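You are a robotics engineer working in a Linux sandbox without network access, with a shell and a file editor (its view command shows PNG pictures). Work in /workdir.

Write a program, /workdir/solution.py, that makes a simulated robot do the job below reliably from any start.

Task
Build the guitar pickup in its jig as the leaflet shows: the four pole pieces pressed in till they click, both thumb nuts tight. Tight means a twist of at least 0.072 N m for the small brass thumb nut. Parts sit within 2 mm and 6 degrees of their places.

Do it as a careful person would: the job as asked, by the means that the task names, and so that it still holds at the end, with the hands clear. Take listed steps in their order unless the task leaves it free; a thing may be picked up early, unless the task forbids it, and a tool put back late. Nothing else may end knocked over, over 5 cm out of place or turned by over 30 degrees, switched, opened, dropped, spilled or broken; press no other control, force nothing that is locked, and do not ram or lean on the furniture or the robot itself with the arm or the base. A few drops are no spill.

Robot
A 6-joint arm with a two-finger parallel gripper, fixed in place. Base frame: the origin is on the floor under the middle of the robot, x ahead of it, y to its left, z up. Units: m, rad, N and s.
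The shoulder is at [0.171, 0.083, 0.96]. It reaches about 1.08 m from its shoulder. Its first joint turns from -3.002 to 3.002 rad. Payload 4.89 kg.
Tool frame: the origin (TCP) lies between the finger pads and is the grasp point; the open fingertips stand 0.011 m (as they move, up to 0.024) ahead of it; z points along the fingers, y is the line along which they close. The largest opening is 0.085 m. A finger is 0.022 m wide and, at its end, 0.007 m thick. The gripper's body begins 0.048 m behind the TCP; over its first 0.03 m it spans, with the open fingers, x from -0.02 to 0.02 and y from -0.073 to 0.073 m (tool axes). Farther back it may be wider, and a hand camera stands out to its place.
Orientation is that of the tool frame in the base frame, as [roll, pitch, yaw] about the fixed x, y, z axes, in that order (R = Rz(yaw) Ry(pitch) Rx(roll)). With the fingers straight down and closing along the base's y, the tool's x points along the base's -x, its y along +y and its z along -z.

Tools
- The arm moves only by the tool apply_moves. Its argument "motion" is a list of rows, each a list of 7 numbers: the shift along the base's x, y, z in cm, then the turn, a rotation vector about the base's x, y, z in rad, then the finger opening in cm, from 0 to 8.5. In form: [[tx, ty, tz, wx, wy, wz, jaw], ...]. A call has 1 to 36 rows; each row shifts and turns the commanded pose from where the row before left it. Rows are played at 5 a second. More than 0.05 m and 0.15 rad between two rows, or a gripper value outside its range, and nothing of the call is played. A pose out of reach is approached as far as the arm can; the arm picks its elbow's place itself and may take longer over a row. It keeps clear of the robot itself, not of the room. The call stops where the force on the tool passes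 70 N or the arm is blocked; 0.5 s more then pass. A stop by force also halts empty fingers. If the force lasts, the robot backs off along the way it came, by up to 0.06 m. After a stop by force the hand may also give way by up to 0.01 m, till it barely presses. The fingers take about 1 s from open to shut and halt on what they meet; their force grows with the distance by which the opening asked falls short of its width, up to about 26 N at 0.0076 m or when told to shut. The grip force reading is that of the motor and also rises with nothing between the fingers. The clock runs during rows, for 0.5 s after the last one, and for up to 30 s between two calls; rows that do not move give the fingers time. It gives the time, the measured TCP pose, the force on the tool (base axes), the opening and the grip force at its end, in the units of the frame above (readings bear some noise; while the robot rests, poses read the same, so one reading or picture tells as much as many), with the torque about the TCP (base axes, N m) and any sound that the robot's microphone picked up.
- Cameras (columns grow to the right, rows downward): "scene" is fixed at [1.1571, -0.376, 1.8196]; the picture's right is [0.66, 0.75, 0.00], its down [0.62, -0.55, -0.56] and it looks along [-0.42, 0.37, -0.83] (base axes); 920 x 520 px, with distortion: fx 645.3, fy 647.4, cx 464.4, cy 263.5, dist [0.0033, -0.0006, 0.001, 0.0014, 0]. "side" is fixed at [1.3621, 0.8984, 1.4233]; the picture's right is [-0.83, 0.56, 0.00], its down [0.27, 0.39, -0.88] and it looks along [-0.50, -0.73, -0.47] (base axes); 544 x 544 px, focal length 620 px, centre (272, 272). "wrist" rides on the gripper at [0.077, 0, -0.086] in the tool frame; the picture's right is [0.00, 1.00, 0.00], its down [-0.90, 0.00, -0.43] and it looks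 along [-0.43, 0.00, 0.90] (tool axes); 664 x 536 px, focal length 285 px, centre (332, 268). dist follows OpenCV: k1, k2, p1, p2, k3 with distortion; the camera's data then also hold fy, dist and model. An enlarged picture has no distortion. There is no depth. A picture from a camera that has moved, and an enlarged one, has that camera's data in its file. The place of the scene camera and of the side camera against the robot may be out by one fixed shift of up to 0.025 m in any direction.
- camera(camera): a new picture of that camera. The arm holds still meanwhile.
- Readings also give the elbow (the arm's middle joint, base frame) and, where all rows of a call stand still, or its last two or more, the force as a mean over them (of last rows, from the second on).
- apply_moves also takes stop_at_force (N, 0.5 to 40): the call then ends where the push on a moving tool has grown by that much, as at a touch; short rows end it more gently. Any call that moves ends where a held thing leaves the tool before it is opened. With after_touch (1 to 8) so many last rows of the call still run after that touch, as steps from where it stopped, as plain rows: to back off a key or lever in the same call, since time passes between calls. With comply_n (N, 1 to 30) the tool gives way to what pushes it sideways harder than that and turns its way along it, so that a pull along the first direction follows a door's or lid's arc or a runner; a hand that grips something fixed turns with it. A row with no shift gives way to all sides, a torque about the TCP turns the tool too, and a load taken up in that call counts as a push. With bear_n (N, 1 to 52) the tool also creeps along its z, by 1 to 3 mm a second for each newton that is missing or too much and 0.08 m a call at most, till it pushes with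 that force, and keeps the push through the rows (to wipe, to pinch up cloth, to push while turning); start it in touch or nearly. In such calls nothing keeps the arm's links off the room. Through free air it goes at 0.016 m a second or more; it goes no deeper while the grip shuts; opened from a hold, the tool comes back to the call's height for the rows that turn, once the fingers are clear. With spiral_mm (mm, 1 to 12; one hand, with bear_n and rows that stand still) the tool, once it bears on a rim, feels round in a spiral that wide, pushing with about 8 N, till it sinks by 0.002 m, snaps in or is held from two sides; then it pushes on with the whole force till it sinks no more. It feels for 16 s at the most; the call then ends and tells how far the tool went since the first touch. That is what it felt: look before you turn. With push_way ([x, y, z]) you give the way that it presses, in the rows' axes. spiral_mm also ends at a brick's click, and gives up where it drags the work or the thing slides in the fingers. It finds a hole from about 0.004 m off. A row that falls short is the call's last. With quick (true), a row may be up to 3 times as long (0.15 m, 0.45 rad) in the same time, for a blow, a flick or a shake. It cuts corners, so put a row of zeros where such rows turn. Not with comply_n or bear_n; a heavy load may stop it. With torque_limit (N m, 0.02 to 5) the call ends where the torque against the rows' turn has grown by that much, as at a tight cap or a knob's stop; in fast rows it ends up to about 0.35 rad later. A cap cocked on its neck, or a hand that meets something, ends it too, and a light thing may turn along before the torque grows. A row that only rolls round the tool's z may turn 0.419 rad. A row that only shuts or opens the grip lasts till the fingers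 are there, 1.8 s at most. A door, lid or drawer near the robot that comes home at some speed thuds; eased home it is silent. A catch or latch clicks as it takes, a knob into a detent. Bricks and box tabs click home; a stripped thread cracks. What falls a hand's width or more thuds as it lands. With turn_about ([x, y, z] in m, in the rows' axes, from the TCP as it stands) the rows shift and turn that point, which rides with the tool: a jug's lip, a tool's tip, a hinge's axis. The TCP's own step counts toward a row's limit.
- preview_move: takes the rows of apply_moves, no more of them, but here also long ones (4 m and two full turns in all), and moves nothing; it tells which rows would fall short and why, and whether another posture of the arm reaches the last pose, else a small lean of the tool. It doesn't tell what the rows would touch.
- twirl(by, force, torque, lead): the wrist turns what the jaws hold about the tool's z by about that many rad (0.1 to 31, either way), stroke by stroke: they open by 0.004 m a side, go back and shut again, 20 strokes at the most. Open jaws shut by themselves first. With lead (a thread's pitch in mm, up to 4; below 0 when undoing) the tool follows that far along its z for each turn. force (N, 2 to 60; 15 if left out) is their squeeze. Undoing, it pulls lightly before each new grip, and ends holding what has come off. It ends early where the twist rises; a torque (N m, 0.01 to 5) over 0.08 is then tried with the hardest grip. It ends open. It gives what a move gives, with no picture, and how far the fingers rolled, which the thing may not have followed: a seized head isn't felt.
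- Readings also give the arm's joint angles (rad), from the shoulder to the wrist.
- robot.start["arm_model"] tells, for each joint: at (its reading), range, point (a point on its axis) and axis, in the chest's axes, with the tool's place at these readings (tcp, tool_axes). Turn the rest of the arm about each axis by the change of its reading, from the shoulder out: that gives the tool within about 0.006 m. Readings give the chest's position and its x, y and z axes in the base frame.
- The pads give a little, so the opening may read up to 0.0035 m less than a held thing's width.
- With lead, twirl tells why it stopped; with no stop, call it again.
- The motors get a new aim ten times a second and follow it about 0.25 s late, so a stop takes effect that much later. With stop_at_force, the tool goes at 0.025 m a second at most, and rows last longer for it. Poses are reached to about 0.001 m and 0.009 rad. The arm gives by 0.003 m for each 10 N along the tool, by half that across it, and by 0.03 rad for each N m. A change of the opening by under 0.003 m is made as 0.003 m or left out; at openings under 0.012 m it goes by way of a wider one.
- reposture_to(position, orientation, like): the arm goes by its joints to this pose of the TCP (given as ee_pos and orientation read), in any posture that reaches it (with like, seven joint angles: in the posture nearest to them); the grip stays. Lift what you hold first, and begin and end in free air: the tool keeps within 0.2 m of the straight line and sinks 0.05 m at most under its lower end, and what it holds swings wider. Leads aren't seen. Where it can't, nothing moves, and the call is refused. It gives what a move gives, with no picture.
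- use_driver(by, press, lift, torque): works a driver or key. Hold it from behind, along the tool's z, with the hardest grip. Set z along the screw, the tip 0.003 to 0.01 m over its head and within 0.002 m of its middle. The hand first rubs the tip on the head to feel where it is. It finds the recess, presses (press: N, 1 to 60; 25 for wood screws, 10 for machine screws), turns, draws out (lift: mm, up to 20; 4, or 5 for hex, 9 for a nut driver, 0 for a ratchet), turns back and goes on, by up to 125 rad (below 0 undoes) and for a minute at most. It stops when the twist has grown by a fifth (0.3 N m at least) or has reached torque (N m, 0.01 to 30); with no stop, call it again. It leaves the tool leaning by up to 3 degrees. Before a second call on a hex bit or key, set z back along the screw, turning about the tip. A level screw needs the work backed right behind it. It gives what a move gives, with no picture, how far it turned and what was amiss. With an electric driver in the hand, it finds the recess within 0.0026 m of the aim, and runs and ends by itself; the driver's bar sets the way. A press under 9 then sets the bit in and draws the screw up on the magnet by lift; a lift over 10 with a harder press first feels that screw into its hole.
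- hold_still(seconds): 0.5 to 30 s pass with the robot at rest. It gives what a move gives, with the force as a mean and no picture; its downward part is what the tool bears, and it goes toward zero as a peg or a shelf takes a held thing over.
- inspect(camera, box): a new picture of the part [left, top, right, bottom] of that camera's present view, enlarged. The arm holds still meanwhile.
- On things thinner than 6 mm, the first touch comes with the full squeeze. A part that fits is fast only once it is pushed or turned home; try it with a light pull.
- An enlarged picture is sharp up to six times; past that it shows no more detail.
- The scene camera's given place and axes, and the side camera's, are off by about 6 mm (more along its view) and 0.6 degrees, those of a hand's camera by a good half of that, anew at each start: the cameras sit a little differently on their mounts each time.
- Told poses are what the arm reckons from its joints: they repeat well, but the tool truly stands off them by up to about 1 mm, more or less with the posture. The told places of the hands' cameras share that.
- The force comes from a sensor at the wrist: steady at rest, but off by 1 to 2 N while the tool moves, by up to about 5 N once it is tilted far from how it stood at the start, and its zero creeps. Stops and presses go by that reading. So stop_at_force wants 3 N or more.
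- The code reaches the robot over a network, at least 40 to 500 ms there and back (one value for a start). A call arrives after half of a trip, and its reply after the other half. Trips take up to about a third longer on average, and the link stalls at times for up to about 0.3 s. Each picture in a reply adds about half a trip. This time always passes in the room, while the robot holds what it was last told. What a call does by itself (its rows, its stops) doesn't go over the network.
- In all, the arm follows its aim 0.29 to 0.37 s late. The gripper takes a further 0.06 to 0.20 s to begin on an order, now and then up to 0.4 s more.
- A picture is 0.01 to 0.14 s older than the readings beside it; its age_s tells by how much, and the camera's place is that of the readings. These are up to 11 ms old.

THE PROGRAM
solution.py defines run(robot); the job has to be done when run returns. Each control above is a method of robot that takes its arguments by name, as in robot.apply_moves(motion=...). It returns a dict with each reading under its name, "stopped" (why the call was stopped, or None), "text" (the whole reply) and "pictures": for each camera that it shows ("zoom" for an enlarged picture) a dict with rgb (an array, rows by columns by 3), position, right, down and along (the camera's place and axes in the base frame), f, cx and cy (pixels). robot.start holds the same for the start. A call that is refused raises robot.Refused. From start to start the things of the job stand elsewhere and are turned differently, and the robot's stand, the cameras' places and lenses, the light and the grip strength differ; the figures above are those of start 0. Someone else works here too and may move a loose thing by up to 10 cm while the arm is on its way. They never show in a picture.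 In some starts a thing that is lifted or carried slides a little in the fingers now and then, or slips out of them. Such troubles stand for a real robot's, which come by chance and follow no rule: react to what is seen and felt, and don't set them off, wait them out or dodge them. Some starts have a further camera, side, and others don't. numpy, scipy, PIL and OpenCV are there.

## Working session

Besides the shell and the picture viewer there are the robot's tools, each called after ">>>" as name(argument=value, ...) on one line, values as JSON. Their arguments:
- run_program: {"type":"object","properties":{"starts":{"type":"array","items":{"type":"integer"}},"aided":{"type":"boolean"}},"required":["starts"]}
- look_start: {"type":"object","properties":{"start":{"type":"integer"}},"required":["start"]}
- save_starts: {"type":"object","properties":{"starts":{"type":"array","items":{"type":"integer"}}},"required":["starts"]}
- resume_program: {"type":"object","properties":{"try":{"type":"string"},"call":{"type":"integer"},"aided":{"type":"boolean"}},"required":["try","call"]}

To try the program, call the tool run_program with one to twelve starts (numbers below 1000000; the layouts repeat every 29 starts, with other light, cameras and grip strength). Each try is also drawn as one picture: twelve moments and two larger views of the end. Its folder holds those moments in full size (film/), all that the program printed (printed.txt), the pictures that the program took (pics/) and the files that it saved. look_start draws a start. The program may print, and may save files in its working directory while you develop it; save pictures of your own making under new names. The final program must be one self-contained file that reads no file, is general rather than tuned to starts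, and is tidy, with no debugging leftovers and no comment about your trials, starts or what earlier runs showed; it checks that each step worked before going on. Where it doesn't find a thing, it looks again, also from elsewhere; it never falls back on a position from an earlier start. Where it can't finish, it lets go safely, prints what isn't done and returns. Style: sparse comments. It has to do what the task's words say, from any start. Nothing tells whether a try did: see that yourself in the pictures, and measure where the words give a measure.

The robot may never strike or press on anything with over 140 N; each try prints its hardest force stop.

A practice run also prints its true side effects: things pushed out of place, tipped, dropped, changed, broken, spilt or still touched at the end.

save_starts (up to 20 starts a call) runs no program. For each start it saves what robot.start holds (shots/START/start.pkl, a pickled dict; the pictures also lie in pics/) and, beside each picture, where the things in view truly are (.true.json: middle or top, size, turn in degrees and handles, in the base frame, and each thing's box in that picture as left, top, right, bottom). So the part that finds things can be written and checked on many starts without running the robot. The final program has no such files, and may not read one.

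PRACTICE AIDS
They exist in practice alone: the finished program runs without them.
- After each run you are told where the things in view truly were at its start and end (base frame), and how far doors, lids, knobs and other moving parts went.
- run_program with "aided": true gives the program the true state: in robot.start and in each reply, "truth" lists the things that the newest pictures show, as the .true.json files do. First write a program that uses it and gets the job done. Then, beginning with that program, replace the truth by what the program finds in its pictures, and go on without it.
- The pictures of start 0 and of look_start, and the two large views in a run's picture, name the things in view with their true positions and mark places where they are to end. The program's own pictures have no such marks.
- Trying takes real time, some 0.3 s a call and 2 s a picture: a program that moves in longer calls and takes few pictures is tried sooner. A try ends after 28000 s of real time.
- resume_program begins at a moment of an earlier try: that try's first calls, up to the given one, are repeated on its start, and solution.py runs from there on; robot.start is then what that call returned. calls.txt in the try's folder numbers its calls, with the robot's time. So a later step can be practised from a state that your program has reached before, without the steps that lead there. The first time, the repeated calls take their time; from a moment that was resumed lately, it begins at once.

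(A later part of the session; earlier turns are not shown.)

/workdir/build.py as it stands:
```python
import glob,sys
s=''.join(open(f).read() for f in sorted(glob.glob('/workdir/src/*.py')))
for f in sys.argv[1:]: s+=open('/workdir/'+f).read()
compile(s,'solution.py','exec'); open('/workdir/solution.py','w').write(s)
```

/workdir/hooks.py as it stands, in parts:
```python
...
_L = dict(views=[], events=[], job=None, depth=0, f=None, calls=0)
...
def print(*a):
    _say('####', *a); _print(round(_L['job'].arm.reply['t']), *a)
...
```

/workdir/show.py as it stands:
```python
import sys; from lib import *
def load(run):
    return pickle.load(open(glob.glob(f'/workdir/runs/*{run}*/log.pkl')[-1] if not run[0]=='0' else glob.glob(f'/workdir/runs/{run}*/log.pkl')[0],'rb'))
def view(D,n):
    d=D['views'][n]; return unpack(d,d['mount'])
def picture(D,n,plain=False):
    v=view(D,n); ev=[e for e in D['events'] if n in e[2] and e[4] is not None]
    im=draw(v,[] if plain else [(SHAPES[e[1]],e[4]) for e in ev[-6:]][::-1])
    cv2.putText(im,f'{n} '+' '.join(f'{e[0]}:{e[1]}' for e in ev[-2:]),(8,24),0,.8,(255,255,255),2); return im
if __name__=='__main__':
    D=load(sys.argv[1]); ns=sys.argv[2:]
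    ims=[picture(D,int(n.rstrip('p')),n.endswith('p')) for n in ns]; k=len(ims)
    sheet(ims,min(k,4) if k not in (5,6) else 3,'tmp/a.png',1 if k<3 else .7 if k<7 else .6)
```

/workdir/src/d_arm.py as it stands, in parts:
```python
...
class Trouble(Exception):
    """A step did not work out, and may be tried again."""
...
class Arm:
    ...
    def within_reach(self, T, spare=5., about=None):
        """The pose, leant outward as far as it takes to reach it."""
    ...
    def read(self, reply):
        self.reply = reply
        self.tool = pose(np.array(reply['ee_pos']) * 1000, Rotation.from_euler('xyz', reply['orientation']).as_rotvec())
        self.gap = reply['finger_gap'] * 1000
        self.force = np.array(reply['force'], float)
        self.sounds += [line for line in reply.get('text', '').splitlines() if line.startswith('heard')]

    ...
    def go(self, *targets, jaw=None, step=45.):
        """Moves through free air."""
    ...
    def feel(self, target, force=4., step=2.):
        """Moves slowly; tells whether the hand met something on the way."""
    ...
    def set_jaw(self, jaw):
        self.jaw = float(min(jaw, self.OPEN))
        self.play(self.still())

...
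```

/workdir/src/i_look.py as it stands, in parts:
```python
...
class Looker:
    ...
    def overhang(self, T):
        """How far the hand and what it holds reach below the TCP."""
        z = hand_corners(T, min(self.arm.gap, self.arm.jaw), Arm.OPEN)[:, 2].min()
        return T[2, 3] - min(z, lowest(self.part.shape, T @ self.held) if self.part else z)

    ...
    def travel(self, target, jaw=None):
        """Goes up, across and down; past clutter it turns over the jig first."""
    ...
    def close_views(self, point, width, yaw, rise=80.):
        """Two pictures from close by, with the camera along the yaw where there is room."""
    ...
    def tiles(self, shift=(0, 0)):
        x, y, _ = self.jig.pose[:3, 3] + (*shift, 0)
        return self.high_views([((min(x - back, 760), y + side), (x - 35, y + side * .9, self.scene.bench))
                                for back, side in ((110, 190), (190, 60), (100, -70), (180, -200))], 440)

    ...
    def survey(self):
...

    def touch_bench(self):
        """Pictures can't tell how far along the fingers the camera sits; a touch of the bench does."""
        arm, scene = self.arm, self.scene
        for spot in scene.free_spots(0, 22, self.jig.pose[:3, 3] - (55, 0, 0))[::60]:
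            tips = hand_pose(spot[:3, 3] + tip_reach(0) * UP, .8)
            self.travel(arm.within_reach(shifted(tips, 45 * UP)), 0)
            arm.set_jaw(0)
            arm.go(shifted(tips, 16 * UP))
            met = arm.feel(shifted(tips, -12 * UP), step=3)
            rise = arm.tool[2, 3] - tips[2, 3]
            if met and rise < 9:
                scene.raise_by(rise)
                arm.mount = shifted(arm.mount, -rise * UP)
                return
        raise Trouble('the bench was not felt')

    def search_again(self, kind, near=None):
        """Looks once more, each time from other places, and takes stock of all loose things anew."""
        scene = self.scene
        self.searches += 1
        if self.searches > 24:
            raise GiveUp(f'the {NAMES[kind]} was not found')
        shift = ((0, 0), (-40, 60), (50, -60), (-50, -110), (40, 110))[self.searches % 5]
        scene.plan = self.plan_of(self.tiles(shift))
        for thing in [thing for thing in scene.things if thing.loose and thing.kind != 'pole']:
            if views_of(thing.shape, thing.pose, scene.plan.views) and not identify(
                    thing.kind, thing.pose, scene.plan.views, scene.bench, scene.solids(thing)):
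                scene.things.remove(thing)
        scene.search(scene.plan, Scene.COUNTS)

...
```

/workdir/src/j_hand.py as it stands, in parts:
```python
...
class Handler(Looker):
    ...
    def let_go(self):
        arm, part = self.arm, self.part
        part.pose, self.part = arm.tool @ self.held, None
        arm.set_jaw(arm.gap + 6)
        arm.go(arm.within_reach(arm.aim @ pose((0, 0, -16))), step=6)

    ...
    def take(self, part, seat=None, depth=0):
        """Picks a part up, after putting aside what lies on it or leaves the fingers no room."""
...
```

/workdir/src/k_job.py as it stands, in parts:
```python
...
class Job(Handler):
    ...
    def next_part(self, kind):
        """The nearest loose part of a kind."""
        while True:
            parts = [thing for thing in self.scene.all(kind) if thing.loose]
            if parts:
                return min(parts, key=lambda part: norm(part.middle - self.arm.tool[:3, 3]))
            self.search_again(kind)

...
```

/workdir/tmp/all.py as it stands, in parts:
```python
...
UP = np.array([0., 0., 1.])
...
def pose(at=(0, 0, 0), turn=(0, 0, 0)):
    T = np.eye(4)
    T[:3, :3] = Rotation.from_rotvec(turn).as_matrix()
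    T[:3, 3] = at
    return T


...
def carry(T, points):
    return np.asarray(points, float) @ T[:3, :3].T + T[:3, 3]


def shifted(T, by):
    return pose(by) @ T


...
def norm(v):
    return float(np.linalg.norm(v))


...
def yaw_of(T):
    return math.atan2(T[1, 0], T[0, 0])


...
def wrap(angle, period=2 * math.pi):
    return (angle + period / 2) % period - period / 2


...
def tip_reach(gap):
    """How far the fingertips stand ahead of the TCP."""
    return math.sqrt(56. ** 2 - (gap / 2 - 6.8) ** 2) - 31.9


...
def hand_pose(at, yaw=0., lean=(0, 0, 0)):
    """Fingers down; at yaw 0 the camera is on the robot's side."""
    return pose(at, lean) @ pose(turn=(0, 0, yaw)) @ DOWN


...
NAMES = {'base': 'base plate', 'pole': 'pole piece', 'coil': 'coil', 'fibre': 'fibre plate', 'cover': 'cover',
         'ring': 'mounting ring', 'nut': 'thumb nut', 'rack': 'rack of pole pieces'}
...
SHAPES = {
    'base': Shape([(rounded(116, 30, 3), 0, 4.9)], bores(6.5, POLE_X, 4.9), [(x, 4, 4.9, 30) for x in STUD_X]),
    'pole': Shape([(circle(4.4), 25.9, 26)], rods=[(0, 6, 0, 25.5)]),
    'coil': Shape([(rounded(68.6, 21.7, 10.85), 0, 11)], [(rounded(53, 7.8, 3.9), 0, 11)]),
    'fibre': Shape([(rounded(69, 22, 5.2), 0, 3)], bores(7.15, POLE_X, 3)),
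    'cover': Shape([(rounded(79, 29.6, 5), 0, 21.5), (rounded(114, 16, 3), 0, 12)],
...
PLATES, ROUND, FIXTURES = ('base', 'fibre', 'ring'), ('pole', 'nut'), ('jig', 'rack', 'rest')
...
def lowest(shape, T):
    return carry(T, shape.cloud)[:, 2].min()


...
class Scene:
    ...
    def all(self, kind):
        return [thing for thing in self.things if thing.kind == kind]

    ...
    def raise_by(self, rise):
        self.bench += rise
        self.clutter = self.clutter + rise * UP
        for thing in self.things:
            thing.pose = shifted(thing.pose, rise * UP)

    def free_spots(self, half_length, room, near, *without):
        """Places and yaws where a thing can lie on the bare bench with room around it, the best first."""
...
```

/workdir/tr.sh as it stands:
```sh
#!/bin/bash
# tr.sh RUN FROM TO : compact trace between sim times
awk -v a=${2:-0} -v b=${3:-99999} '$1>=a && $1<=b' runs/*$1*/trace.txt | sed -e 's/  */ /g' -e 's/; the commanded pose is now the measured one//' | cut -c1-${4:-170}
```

```bash
cd /workdir && ./tr.sh 018_start88 130 960 150 | grep -v "fit check_held\|> take\|> let_go\|> confirm\|> lower_onto\|identify" | awk '/fit confirm/{c++; if(c%3!=1) next} {print}' | cut -d' ' -f2,4- | head -150
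```

```text
135.8 check_held [ 0.16 -0.02 40.47] [ 0. -0. 0.] gap 5.9
142.0 settle [-0.11 0.01 -0.13 0.01]
143.7 feel 1 short 3.13 at [ 860. -107. 911.9] F [-0.2 -0.3 0.8] (4,)
146.1 !! ['heard: snap'] stopped in row 8: the force on the tool changed by as much as was asked; the commanded pose now lies on the row's line, 
146.1 feel 1 short 10.90 at [ 860.2 -107.1 910.8] F [-0.1 -0.4 0.7] (15, 1.5)
155.0 fit follow_base base (860.1 -84.9 868.8 y1.57 t0.00) d [ 0.22 -0.5 -0. -0. -0. 0.05] s [0.74 0.66]
155.0 > install pole -7.50
159.0 fit locate pole (749.9 -102.5 865.2 y1.57 t0.00) d [ 0.05 0.24 -0. 0. 0. 0. ] s [0.7 0.78]
159.0 > pick pole(749.9 -102.5 865.2 y1.57 t0.00) Grip(c0.0 [ 749.87 -102.53 906.19] yaw-0.00 lean0.00 shut6.0 wide13.0 bite9.0 bench0 direct1)
164.5 fit pick pole (750.1 -102.7 865.2 y1.57 t0.00) d [ 0.22 -0.13 -0. 0. 0. 0. ] s [0.89]
167.5 feel 0 short -0.89 at [ 750.1 -102.7 905.3] F [-0.2 -0.6 0.3] ()
172.0 check_held [-0.38 0.11 41.28] [-0. -0. -0.] gap 5.9
178.3 check_held [-0.53 0.14 41.28] [-0. -0. 0.] gap 5.9
187.4 settle [ 0.27 -0.05 0.24 -0.05]
189.2 feel 1 short 3.29 at [860.7 -92.8 912.8] F [-0.1 -0.2 0.5] (4,)
191.6 !! ['heard: snap'] stopped in row 8: the force on the tool changed by as much as was asked; the commanded pose now lies on the row's line, 
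191.6 feel 1 short 10.70 at [860.8 -92.8 911.5] F [-0.3 0.2 0.4] (15, 1.5)
200.1 fit follow_base base (860.6 -85.1 868.8 y1.57 t0.00) d [ 0.55 -0.2 0. -0. -0. 0.37] s [0.66 0.71]
200.1 > install pole 7.50
203.7 fit locate pole (750.0 -30.7 865.2 y1.57 t0.00) d [ 0.06 0.11 0. -0. -0.01 -0. ] s [0.72 0.78]
203.7 > pick pole(750.0 -30.7 865.2 y1.57 t0.00) Grip(c0.0 [749.95 -30.65 906.2 ] yaw-0.00 lean0.00 shut6.0 wide13.0 bite9.0 bench0 direct1)
209.2 fit pick pole (750.5 -30.8 865.2 y1.57 t0.00) d [ 0.52 -0.15 -0. 0. 0. -0. ] s [0.88]
212.5 feel 0 short -1.20 at [750.3 -30.7 905. ] F [-0.3 -0.1 0.4] ()
217.0 check_held [ 0.39 -0.02 39.88] [0. 0. 0.] gap 5.9
223.2 check_held [ 0.07 0.01 39.88] [-0. 0. 0.] gap 5.9
226.3 settle [-0.22 -0.02 -0.25 -0.02]
228.2 feel 1 short 3.39 at [860.3 -77.7 911.5] F [0. 0.2 0.7] (4,)
230.7 !! ['heard: snap'] stopped in row 8: the force on the tool changed by as much as was asked; the commanded pose now lies on the row's line, 
230.7 feel 1 short 10.70 at [860.5 -77.7 910.2] F [-0.3 0. 0.7] (15, 1.5)
239.7 fit follow_base base (860.3 -85.3 868.8 y1.57 t0.00) d [-0.27 -0.17 -0. -0. -0. -0.08] s [0.67 0.71]
239.7 > install pole 22.50
243.5 fit locate pole (750.0 -138.6 865.2 y1.57 t0.00) d [ 0.19 0.2 -0. 0. -0.01 -0. ] s [0.68 0.79]
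243.5 > pick pole(750.0 -138.6 865.2 y1.57 t0.00) Grip(c0.0 [ 749.97 -138.56 906.19] yaw-0.00 lean0.00 shut6.0 wide13.0 bite9.0 bench0 direct1)
248.9 fit pick pole (750.2 -138.6 865.2 y1.57 t0.00) d [ 0.27 -0.04 -0. -0. 0. 0. ] s [0.89]
251.9 feel 0 short -0.29 at [ 749.7 -138.1 905.9] F [ 0.2 -0.1 0.2] ()
256.4 check_held [-0.25 0.08 40.88] [-0. 0. 0.] gap 5.9
262.7 check_held [-0.39 0.11 40.88] [-0. 0. 0.] gap 5.9
265.8 settle [-0.08 -0.24 -0.1 -0.24]
267.5 feel 1 short 3.49 at [860.2 -63.1 912.6] F [0. 0.1 0.9] (4,)
269.8 !! ['heard: snap'] stopped in row 8: the force on the tool changed by as much as was asked; the commanded pose now lies on the row's line, 
269.8 feel 1 short 10.70 at [860.2 -63. 911.3] F [-0.5 0.2 0.8] (15, 1.5)
278.4 fit follow_base base (860.3 -85.4 868.8 y1.57 t0.00) d [ 0.01 -0.12 -0. -0. -0. -0.09] s [0.71 0.73]
278.4 > install coil 0
285.3 > pick coil(800.6 -73.5 860.7 y2.20 t0.00) Grip(c0.2 [800.6 -73.46 887.68] yaw-0.94 lean0.00 shut21.7 wide28.7 bite8.0 bench0 direct1)
289.2 fit pick coil (800.7 -73.6 860.7 y2.20 t0.00) d [ 0.12 -0.1 0.01 0.05 0.04 -0.22] s [0.84]
292.2 feel 0 short -0.08 at [800.1 -73.1 887.6] F [-0.3 -0.1 0.3] ()
296.7 check_held [-1.53 0.06 27.42] [ 0.02 -0. -3.14] gap 22.0
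304.1 check_held [-1.14 0.02 27.19] [ 0.01 0.01 -3.14] gap 22.0
311.9 settle [-0.28 -0.16 -0.28 -0.16]
316.5 feel 1 short 1.36 at [859.5 -86.6 900.8] F [ 0. -0.6 0.7] (5,)
325.6 fit confirm coil (859.4 -85.4 874.2 y1.57 t0.03) d [-0.97 -0.01 0.41 0.52 3.14 0.37] s [0.83 0.62]
325.6 fit follow_base base (860.2 -85.3 868.8 y1.57 t0.00) d [-0.18 0.04 -0. -0. 0. 0.04] s [0.72 0.67]
325.6 > install fibre 0
331.9 > pick fibre(906.1 -8.7 865.3 y2.68 t0.47) Grip(c4.0 [907.77 -5.33 879.92] yaw1.10 lean0.23 shut69.0 wide76.0 bite3.0 bench1 direct0)
338.9 fit pick fibre (906.1 -8.2 865.3 y2.67 t0.47) d [-0.05 0.54 0.02 0.17 -0.06 -0.13] s [0.72]
341.5 feel 0 short 0.21 at [907.6 -5.4 878.7] F [-0.3 -0.4 0.4] ()
346.6 check_held [ 0.54 0.04 13.9 ] [0.19 0.19 1.55] gap 68.8
346.6 > set_down
355.6 feel 1 short 7.46 at [ 870.8 -261.3 879.8] F [-0.4 -0.2 0.9] ()
365.6 > pick fibre(874.8 -260.9 860.7 y1.58 t0.00) Grip(c0.6 [ 874.77 -260.85 884.86] yaw-1.56 lean0.00 shut22.0 wide29.0 bite2.8 bench1 direct1)
373.4 fit pick fibre (874.9 -261.1 860.7 y1.58 t0.00) d [ 0.18 -0.21 -0.02 0.08 -0. -0.03] s [0.84]
376.1 feel 0 short 0.76 at [ 874.5 -261.4 884.1] F [-0.3 -0.1 1.3] ()
380.5 check_held [-0.41 0.02 24.53] [-0.01 0. 3.14] gap 22.0
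388.7 check_held [ 0.26 0.07 23.57] [-0.01 -0.02 -3.14] gap 22.0
393.5 settle [0.21 0.11 0.21 0.11]
397.1 feel 1 short 1.78 at [860.9 -85.5 908.7] F [-0.2 -0.6 0.8] (5,)
406.2 fit confirm fibre (860.8 -85.3 884.7 y1.57 t0.01) d [ 0.62 0.09 -0.08 0.32 -1.03 0.03] s [0.57 0.7 ]
406.2 fit follow_base base (860.2 -85.4 868.8 y1.57 t0.00) d [-0. -0.07 -0. -0. -0. 0.01] s [0.72 0.76]
406.2 > install cover 0
410.4 > pick cover(835.1 80.7 860.8 y1.51 t0.00) Grip(c0.6 [834.79 75.72 893.28] yaw1.51 lean0.00 shut29.6 wide36.6 bite12.5 bench0 direct1)
414.0 fit pick cover (835.2 80.6 860.8 y1.51 t0.00) d [ 0.15 -0.15 0.02 -0.01 -0.04 0.07] s [0.79]
417.4 feel 0 short 0.30 at [835.1 75.4 893.6] F [ 0. -0.5 0.4] ()
421.9 check_held [-4.85 0.01 33.05] [-0. 0. -0.01] gap 29.5
426.8 check_held [-4.75 0.05 32.96] [ 0. 0. -0.] gap 29.5
429.9 settle [0.31 0.07 0.08 0.07]
434.8 feel 1 short 1.86 at [859.9 -89.5 907.2] F [-0.2 -0.3 0. ] (5,)
443.5 fit confirm cover (860.0 -84.7 874.0 y1.58 t0.00) d [-0.18 0.73 0.26 0.11 -0.12 0.73] s [0.87 0.84]
443.5 fit follow_base cover (860.0 -84.7 873.8 y1.58 t0.00) d [-0.02 0. 0.01 0. -0. 0.72] s [0.85 0.83]
443.5 > install ring 0
449.4 > pick ring(752.3 -235.9 868.2 y1.60 t0.19) Grip(c0.7 [ 756.31 -244.42 889.49] yaw-1.54 lean0.19 shut46.0 wide53.0 bite5.0 bench1 direct1)
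458.5 fit pick ring (752.6 -235.9 868.3 y1.60 t0.19) d [ 0.26 0.01 0.07 -0.31 0.05 0.01] s [0.65]
461.3 feel 0 short -0.31 at [ 757.3 -243.4 887.8] F [-0.2 -0.4 -0.2] ()
466.4 check_held [ 9.04 0.05 19.45] [-0.02 0.02 -3.14] gap 45.9
474.8 check_held [ 9.2 0.05 19.28] [-0.02 0.02 -3.14] gap 45.9
476.4 settle [ 0.22 0.16 -0.05 0.16]
480.2 feel 1 short 0.91 at [859.9 -75.8 904.7] F [-0.3 -0.2 0.6] (5,)
489.2 fit confirm ring (860.1 -84.7 885.8 y1.58 t0.00) d [ 0.16 -0.05 -0.03 -0.09 -0.05 -0.31] s [0.8 0.81]
489.2 fit follow_base ring (860.1 -84.7 885.8 y1.58 t0.00) d [ 0. 0.03 -0. -0. -0. -0.31] s [0.8 0.81]
489.2 > install nut -50
493.0 fit stud_seat stud (860.3 -135.6 890.8 y1.58 t0.00) d [-0.02 -0.87 -0. 0. 0. -0. ] s [0.63 0.65]
498.3 > pick nut(911.9 -197.8 860.7 y0.16 t0.00) Grip(c0.0 [ 911.86 -197.84 891.81] yaw-0.10 lean0.00 shut14.7 wide21.7 bite6.8 bench0 direct1)
502.5 fit pick nut (912.1 -197.3 860.7 y0.16 t0.00) d [ 0.27 0.52 0. -0. 0. -0. ] s [0.02]
502.5 #### Trying again: the thumb nut has moved
502.5 > recover
504.7 > install nut -50
512.0 fit stud_seat stud (860.3 -135.4 890.8 y1.58 t0.00) d [-0.1 -0.73 -0. 0. -0. -0. ] s [0.61 0.66]
517.4 #### Trying again: the thumb nut is no longer where it was
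517.4 > recover
519.6 > install nut -50
524.4 fit stud_seat stud (860.3 -135.3 890.8 y1.58 t0.00) d [-0.05 -0.62 -0. 0. -0. 0. ] s [0.62 0.4 ]
529.7 > pick nut(703.2 -347.0 860.7 y0.04 t0.00) Grip(c0.0 [ 703.22 -347.01 891.81] yaw0.04 lean0.00 shut14.7 wide21.7 bite6.8 bench0 direct1)
534.2 fit pick nut (703.5 -347.1 860.7 y0.04 t0.00) d [ 0.29 -0.08 -0. 0. 0. -0. ] s [0.78]
537.0 feel 0 short -0.91 at [ 703.3 -346.8 890.9] F [-0.2 -0.3 0.2] ()
541.5 check_held [-0.09 0.05 30.29] [-0. -0. 0.] gap 14.3
546.3 check_held [-0.04 0.06 30.29] [-0. -0. 0.] gap 14.3
549.4 settle [ 0.22 -0. 0.16 -0. ]
551.3 feel 1 short 5.54 at [ 860.2 -135. 925.2] F [-0.3 -0.7 0.4] (4,)
551.3 > screw_down nut(860.7 -134.9 907.0 y1.58 t0.00) (860.3 -135.3 890.8 y1.58 t0.00)
554.2 settle [ 0.18 -0.03]
595.0 twirl (False, array([ 860.1, -134.8, 923.1]), ['moment: [0.04, -0.02, -0.01]', 'fingers rolled: 12.008', 'strokes: 5'])
601.3 settle [-0.37 0.06]
642.4 twirl (False, array([ 859.6, -135.8, 921.5]), ['moment: [0.0, -0.05, -0.01]', 'fingers rolled: 12.008', 'strokes: 5'])
650.1 settle [-0.39 0.17]
691.0 twirl (False, array([ 859.8, -135.5, 921.6]), ['moment: [0.01, -0.04, 0.0]', 'fingers rolled: 12.008', 'strokes: 5'])
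701.9 settle [0.16 0.13]
717.0 !! [] the twist at the wrist rose to the torque asked for gap 23.6 [ 860.4 -135.2 921.7]
717.0 twirl (True, array([ 860.4, -135.2, 921.7]), ['moment: [0.04, -0.03, 0.01]', 'fingers rolled: 1.484', 'strokes: 3'])
725.9 fit confirm nut (860.0 -135.3 890.6 y1.60 t0.05) d [-0.28 0.01 -0.18 -4.5 1.04 2.37] s [0.78 0.79]
725.9 > install nut 50
725.9 > search_again nut
745.5 fit stud_seat stud (859.5 -35.2 890.8 y1.58 t0.00) d [-0.42 -0.46 -0. 0. 0. 0. ] s [0.63 0.71]
750.8 > pick nut(928.1 -295.6 860.7 y0.16 t0.00) Grip(c0.2 [ 926.99 -295.21 891.56] yaw-0.10 lean0.06 shut14.8 wide21.8 bite6.8 bench0 direct1)
754.5 fit pick nut (928.2 -295.8 860.7 y0.16 t0.00) d [ 0.08 -0.15 0. 0. 0. -0. ] s [0.77]
757.3 feel 0 short -0.66 at [ 927.4 -295. 890.9] F [-0.3 -0.7 0.2] ()
761.8 check_held [ 0.7 0.05 30.28] [-0. 0.06 -0. ] gap 14.9
768.2 check_held [ 0.68 0.06 30.28] [ 0. 0.06 -0. ] gap 14.9
770.0 settle [ 0.23 -0.14 0.18 -0.15]
771.9 feel 1 short 5.59 at [859.5 -34.5 925.1] F [-0.1 -0.2 0.7] (4,)
771.9 > screw_down nut(859.4 -35.6 906.6 y1.57 t0.00) (859.5 -35.2 890.8 y1.58 t0.00)
777.7 settle [-0.09 0.2 ]
819.1 twirl (False, array([859.5, -34.9, 923.8]), ['moment: [0.02, -0.04, 0.02]', 'fingers rolled: 12.008', 'strokes: 5'])
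823.8 settle [-0.13 0.07]
864.6 twirl (False, array([860.6, -34.5, 921.6]), ['moment: [0.06, -0.04, 0.02]', 'fingers rolled: 12.008', 'strokes: 5'])
873.8 settle [-0.32 -0.17]
914.6 twirl (False, array([859.5, -34.1, 920.4]), ['moment: [0.01, -0.04, 0.02]', 'fingers rolled: 12.008', 'strokes: 5'])
922.2 settle [0.4 0.16]
937.9 !! [] the twist at the wrist rose to the torque asked for gap 22.9 [860.2 -34.6 921.8]
937.9 twirl (True, array([860.2, -34.6, 921.8]), ['moment: [0.01, -0.01, 0.02]', 'fingers rolled: 1.885', 'strokes: 3'])
945.6 fit confirm nut (859.7 -35.1 890.8 y1.59 t0.06) d [ 0.2 0.03 0.01 -5.52 0.6 1.54] s [0.75 0.76]
945.6 #### The pickup is built.
945.6 > withdraw
945.6 > recover
```

```bash
cd /workdir
mkdir -p v1 && cp src/*.py v1/ && cat > x_topple.py <<'E'

def _run(robot):
    job = Job(robot); arm, scene = job.arm, job.scene
    job.survey(); spots = []
    for kind, turn in (('pole', (0, .5, 0)), ('nut', (0, .85, 0)), ('cover', (1.1, 0, 0)), ('coil', (1.2, 0, 0)), ('base', (1.3, 0, 0)), ('pole', (0, .5, 0))):
        part = job.next_part(kind) if not spots or kind != 'pole' else [t for t in scene.all('pole') if t.pose[2, 3] > scene.bench + 3][0]
        job.take(part)
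        spot = scene.free_spots(part.shape.hi[0], 28, job.jig.pose[:3, 3] + (-50, -200, 0), part)[0]
        T = hand_pose(spot[:3, 3], wrap(yaw_of(spot), math.pi)) @ pose(turn=turn)
        if T[2, 0] < -.1: T = hand_pose(spot[:3, 3], wrap(yaw_of(spot), math.pi)) @ pose(turn=-np.array(turn))
        T = shifted(T, UP * (job.overhang(T) + 1) + np.r_[spot[:2, 3] - carry(T, job.held[:3, 3])[:2], 0])
        if kind in ROUND: T = shifted(T, UP * (scene.bench + 2 - lowest(part.shape, T @ job.held)))
        job.travel(shifted(T, 20 * UP)); arm.feel(T); job.let_go(); part.pose = spot; spots.append((kind, spot))
        arm.go(shifted(arm.aim, 40 * UP))
    job.tiles(); truth = []
    for kind, spot in spots:
        job.close_views(spot[:3, 3], 280, .3, 120)
        r = robot.inspect(camera='wrist', box=[0, 0, 664, 536]); c = min((t for t in r['truth'] if NAMES[kind].split()[-1] in t['name']), key=lambda t: norm(np.array(t['centre']) * 1000 - spot[:3, 3]))
        print(kind, len(_L['views']), c['centre'], c['yaw'], c['tilt'])
        job.close_views(np.array(c['centre']) * 1000, 2.2 * SHAPES[kind].radius + 45, .3)
E
python - <<'E'
import os; os.chdir('/workdir')
s=open('src/i_look.py').read()
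a=s.index("    def touch_bench"); b=s.index("    def search_again")
s=s[:a]+'''    def touch_bench(self):
        """Pictures can't tell how far along the fingers the camera sits; two like touches of the bench do."""
        arm, scene = self.arm, self.scene
        touches = []
        for spot in scene.free_spots(0, 22, self.jig.pose[:3, 3] - (55, 0, 0)):
            if len(touches) < 5 and all(norm(spot[:2, 3] - touch[:2]) > 15 for touch in touches):
                tips = hand_pose(spot[:3, 3] + tip_reach(0) * UP, .8)
                self.travel(arm.within_reach(shifted(tips, 55 * UP)), 0)
                arm.set_jaw(0)
                met = arm.feel(shifted(tips, -25 * UP), step=4)
                touches.append(arm.tool[:3, 3] - tips[2, 3] * UP)
                alike = [touch[2] for touch in touches if abs(touch[2] - touches[-1][2]) < 1.2]
                if met and len(alike) > 1:
                    scene.raise_by(np.mean(alike))
                    arm.mount = shifted(arm.mount, -np.mean(alike) * UP)
                    return
        raise Trouble('the bench was not felt')

'''+s[b:]
open('src/i_look.py','w').write(s)
E
python build.py hooks.py x_topple.py
```

```text
(no output)
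```

>>> run_program(starts=[30], aided=true)

```text
start 30: the program ran to its end; ended at 85 s after 51 calls; force stops 0; side effects: pickup pole is still touched; picture: runs/019_start30/film.png
truly, at the start (base frame, m): studded base plate middle [0.731, 0.053, 0.885], turned 77.0 degrees; copper coil middle [0.801, -0.074, 0.865], turned -54.0 degrees; red fibre plate middle [0.906, -0.008, 0.866], turned -27.0 degrees; cream pickup cover middle [0.835, 0.08, 0.871], turned -93.0 degrees; wooden mounting ring middle [0.753, -0.236, 0.87], turned -88.0 degrees; steel pole piece middle [0.75, -0.031, 0.877], turned -90.0 degrees; steel pole piece middle [0.75, -0.067, 0.877], turned -90.0 degrees; steel pole piece middle [0.75, -0.103, 0.877], turned -90.0 degrees; steel pole piece middle [0.75, -0.139, 0.877], turned -90.0 degrees; small brass thumb nut middle [0.912, -0.198, 0.867], turned -169.0 degrees; small brass thumb nut middle [0.703, -0.347, 0.867], turned 110.0 degrees
truly, at the end (base frame, m): studded base plate middle [0.731, 0.053, 0.885], turned 77.0 degrees; copper coil middle [0.801, -0.074, 0.865], turned -54.0 degrees; red fibre plate middle [0.906, -0.008, 0.866], turned -27.0 degrees; cream pickup cover middle [0.835, 0.08, 0.871], turned -93.0 degrees; wooden mounting ring middle [0.753, -0.236, 0.87], turned -88.0 degrees; steel pole piece middle [0.75, -0.031, 0.877], turned -90.0 degrees; steel pole piece middle [0.75, -0.067, 0.877], turned -90.0 degrees; steel pole piece middle [0.75, -0.103, 0.877], turned -90.0 degrees; steel pole piece middle [0.828, -0.333, 0.912], turned -90.0 degrees; small brass thumb nut middle [0.912, -0.198, 0.867], turned -169.0 degrees; small brass thumb nut middle [0.703, -0.347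, 0.867], turned 110.0 degrees; outer bass tuning key middle [0.964, -0.384, 0.896], turned to 0.0 degrees (shut 0.0, open 360.0); inner bass tuning key middle [0.977, -0.432, 0.896], turned to 0.0 degrees (shut 0.0, open 360.0); cross-head screwdriver middle [1.05, -0.177, 0.872], turned 10.0 degrees; bench dog middle [1.145, -0.23, 0.849], turned -90.0 degrees; screw dish middle [1.25, -0.22, 0.881], turned -90.0 degrees
truly, parts that move: outer bass string post turns from 0 (shut) to 360 (open) degrees: 0 at the start, 0 to 0 on the way, 0 at the end; outer bass tuning key turns from 0 (shut) to 360 (open) degrees: 0 at the start, 0 to 0 on the way, 0 at the end; outer treble string post turns from 0 (shut) to 360 (open) degrees: -0 at the start, -0 to -0 on the way, -0 at the end; inner bass string post turns from 0 (shut) to 360 (open) degrees: 0 at the start, 0 to 0 on the way, 0 at the end; inner bass tuning key turns from 0 (shut) to 360 (open) degrees: 0 at the start, 0 to 0 on the way, 0 at the end; outer treble tuning key turns from 0 (shut) to 360 (open) degrees: -0 at the start, -0 to -0 on the way, -0 at the end
85 Traceback (most recent call last):
  File "solution.py", line 1507, in run
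    try: _run(robot)
         ~~~~^^^^^^^
  File "solution.py", line 1525, in _run
    job.travel(shifted(T, 20 * UP)); arm.feel(T); job.let_go(); part.pose = spot; spots.append((kind, spot))
    ~~~~~~~~~~^^^^^^^^^^^^^^^^^^^^^
  File "solution.py", line 1011, in travel
    arm.go(target, step=15)
    ~~~~~~^^^^^^^^^^^^^^^^^
  File "solution.py", line 540, in go
    raise Trouble('the arm did not get through')
<run_path>.Trouble: the arm did not get through

cpu 19 views 17 calls 35
```

```bash
cd /workdir && ./tr.sh 019 40 200 260 | tail -22; python - <<'E'
import pickle
s=pickle.load(open('/workdir/shots/0/start.pkl','rb')); print(s['arm_model']['range'])
E
```

```text
 57.4 v13 feel 1 short 29.63 at [ 802.4 -143.6 884.8] F [-0.4 0.1 2.3] ()
 64.7 v13 feel 1 short 29.73 at [ 929.5 -151.7 884.9] F [0. 0.5 1.9] ()
 64.7 v13 touch_bench (np.float64(861.16), array([ 0.77, -1.33, -4.68, -0.32, 4.7 , -2.42]), 1264)
 64.7 v13 > take pole(750.5 -138.8 865.7 y1.57 t0.00)
 69.4 v15 fit locate pole (750.8 -138.7 865.7 y1.57 t0.00) d [ 0.25 0.12 0. -0. -0. 0. ] s [0.72 0.83]
 69.4 v15 > pick pole(750.8 -138.7 865.7 y1.57 t0.00) Grip(c2.5 [ 750.76 -138.66 906.64] yaw0.00 lean0.00 shut6.0 wide13.0 bite9.0 bench0 direct0)
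 74.2 v16 fit pick pole (751.0 -139.0 865.7 y1.57 t0.00) d [ 0.2 -0.35 -0. -0. 0. -0. ] s [0.9]
 76.7 v16 feel 0 short 0.07 at [ 750.9 -139. 906.7] F [-0.4 -0.6 1.8] ()
 80.8 v17 fit check_held pole (750.8 -139.1 902.5 y-0.01 t0.00) d [-0.23 -0.06 -0. 0. 0. -0. ] s [0.85]
 80.8 v17 check_held [ 0.09 -0.06 41.14] [ 0. -0. -0.] gap 6.0
 85.4 v17 !! ['out of reach, approached as far as the arm can: row 1 (row 1: joint 3 at its end (1 is at the shoulder); short by 0.005 m and 0.07 rad)'] None gap 6.0 [ 836.1 -330.6 940.6]
 85.4 v17 #### Traceback (most recent call last):
[[-2.96706, 2.96706], [-1.65806, 1.95477], [0.0, 0.0], [0.03491, 2.86234], [-1.15192, 4.76475], [-2.96706, 2.96706], [-3.05433, 3.05433]]
```

View /workdir/runs/019_start30/film/11_85s.png

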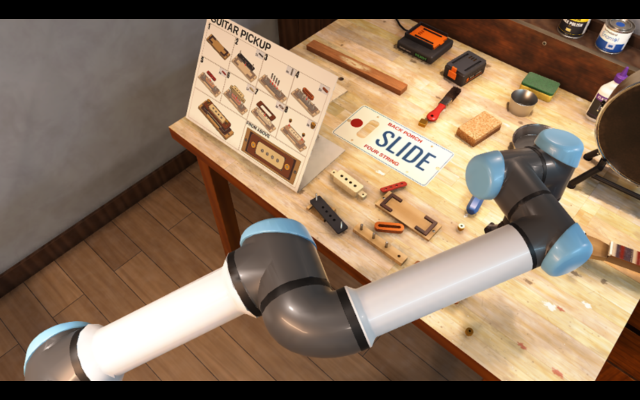

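```bash
cd /workdir && ls && wc -l src/*.py && cat build.py hooks.py
```

```text
__pycache__
build.py
cal0.py
cal1.py
cal2.py
cal3.py
dev.py
exp.py
hooks.py
lib.py
meas.py
meas2.py
meas3.py
pics
runs
shots
show.py
solution.py
src
start0
tab.py
tmp
tr.sh
v1
x_small.py
x_topple.py
  184 src/a_geom.py
  123 src/b_model.py
  156 src/c_view.py
  128 src/d_arm.py
   52 src/e_calib.py
  138 src/f_find.py
   96 src/g_scene.py
   92 src/h_grasp.py
  169 src/i_look.py
  102 src/j_hand.py
  189 src/k_job.py
 1429 total
import glob,sys
s=''.join(open(f).read() for f in sorted(glob.glob('/workdir/src/*.py')))
for f in sys.argv[1:]: s+=open('/workdir/'+f).read()
compile(s,'solution.py','exec'); open('/workdir/solution.py','w').write(s)


# ==== development hooks
import pickle, time, traceback
np.set_printoptions(precision=2, suppress=True, linewidth=200)
_L = dict(views=[], events=[], job=None, depth=0, f=None, calls=0)
def _say(*a):
    j = _L['job']; t = j.arm.reply['t'] if j else 0
    _L['f'].write('%6.1f v%-3d %s%s\n' % (t, len(_L['views']), ' ' * _L['depth'], ' '.join(str(x) for x in a))); _L['f'].flush()
def _p(T):
    return '(%.1f %.1f %.1f y%.2f t%.2f)' % (*T[:3, 3], yaw_of(T), tilt_of(T))
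def _fmt(x):
    if isinstance(x, Thing): return x.kind + _p(x.pose)
    if isinstance(x, Grip): return 'Grip(c%.1f %s yaw%.2f lean%.2f shut%.1f wide%.1f bite%.1f bench%d direct%d)' % (x.cost, x.tool[:3, 3], yaw_and_lean(x.tool)[0], norm(yaw_and_lean(x.tool)[1]), x.shut, x.wide, x.bite, x.on_bench, x.direct)
    if isinstance(x, np.ndarray) and x.shape == (4, 4): return _p(x)
    if isinstance(x, float): return '%.2f' % x
    if isinstance(x, (list, np.ndarray)): return '[%d]' % len(x)
    return str(x)
def _trace(cls, name, after=None):
    f = getattr(cls, name)
    def g(self, *a, **k):
        if not after: _say('>', name, *map(_fmt, a))
        _L['depth'] += 1
        try: r = f(self, *a, **k)
        finally: _L['depth'] -= 1
        if after: _say(name, after(self, r, *a))
        return r
    setattr(cls, name, g)
_look = Arm.look
def _look2(self, point, width):
    v = _look(self, point, width); v.n = len(_L['views'])
    _L['views'].append(dict(rgb=cv2.imencode('.jpg', v.rgb, [cv2.IMWRITE_JPEG_QUALITY, 97, cv2.IMWRITE_JPEG_SAMPLING_FACTOR, cv2.IMWRITE_JPEG_SAMPLING_FACTOR_444])[1], f=v.f, cx=v.centre[0] + .5, cy=v.centre[1] + .5, tool=v.tool, gap=v.gap, mount=self.mount,
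                            things=[(t.kind, t.pose, t.loose) for t in _L['job'].scene.things], bench=_L['job'].scene.bench, held=_L['job'].part and (_L['job'].part.kind, _L['job'].held)))
    return v
Arm.look = _look2
_read = Arm.read
def _read2(self, reply):
    _read(self, reply); _L['calls'] += 1
    x = [l for l in reply.get('text', '').splitlines() if l.startswith('heard') or 'out of reach' in l]
    s = reply.get('stopped')
    if x or s and 'as much as was asked' not in s: _say('!!', x, s, 'gap %.1f' % self.gap, self.tool[:3, 3])
Arm.read = _read2
_fit = fit
def fit(shape, T, views, *a, **k):
    m = _fit(shape, T, views, *a, **k)
    import sys
    who = sys._getframe(1).f_code.co_name
    if who == '<genexpr>': who = sys._getframe(3).f_code.co_name
    if who in ('pick', 'check_held', 'confirm', 'follow_base', 'stud_seat', 'install', 'locate'):
        kind = [n for n, s in SHAPES.items() if s is shape][0]
        _L['events'].append((who, kind, [v.n for v in views], T, m.pose, m.score))
        _say('  fit', who, kind, _p(m.pose), 'd', difference(m.pose, T) * (1, 1, 1, 100, 100, 100), 's', m.scores)
    return m
_identify = identify
def identify(kind, guess, views, *a):
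    m = _identify(kind, guess, views, *a)
    _L['events'].append(('identify', kind, [v.n for v in views], guess, m and m.pose, m and m.score))
    if m or len(views) == 2: _say('  identify', kind, m and _p(m.pose), m and m.scores)
    return m
for _n in ('survey', 'search_again', 'take', 'pick', 'set_down', 'install', 'lower_onto', 'let_go', 'confirm', 'recover', 'screw_down', 'withdraw'):
    _trace(Job, _n)
_trace(Job, 'touch_bench', lambda s, r: (round(s.scene.bench, 2), difference(s.arm.mount, MOUNT) * (1, 1, 1, 1e3, 1e3, 1e3), len(s.scene.clutter)))
_trace(Job, 'check_held', lambda s, r: '%s %s gap %.1f' % (s.held[:3, 3], rotvec(inv(DOWN) @ s.held), s.arm.gap))
_trace(Arm, 'feel', lambda s, r, T, *a: '%d short %.2f at %s F %s %s' % (r, s.tool[2, 3] - T[2, 3], s.tool[:3, 3], s.force, a))
_trace(Arm, 'settle', lambda s, r, T, P, w: (carry(s.tool, P) - carry(T, P))[:, :2].ravel())
_trace(Arm, 'twirl', lambda s, r, *a: (r, s.tool[:3, 3], [l for l in s.reply['text'].splitlines() if l.split(':')[0] in ('fingers rolled', 'strokes', 'moment')]))
_init = Job.__init__
def _init2(self, robot):
    _init(self, robot); _L['job'] = self
Job.__init__ = _init2
_print = print
def print(*a):
    _say('####', *a); _print(round(_L['job'].arm.reply['t']), *a)
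_run = run
def run(robot):
    _L.update(views=[], events=[], job=None, depth=0, f=open('trace.txt', 'w'))
    t0 = time.process_time()
    try: _run(robot)
    except Exception:
        print(traceback.format_exc()[-900:])
    j = _L['job']
    _print('cpu', round(time.process_time() - t0), 'views', len(_L['views']), 'calls', _L['calls'])
    pickle.dump(dict(views=_L['views'], events=_L['events'], clutter=j.scene.clutter, things=[(t.kind, t.pose, t.loose) for t in j.scene.things]), open('log.pkl', 'wb'))
```

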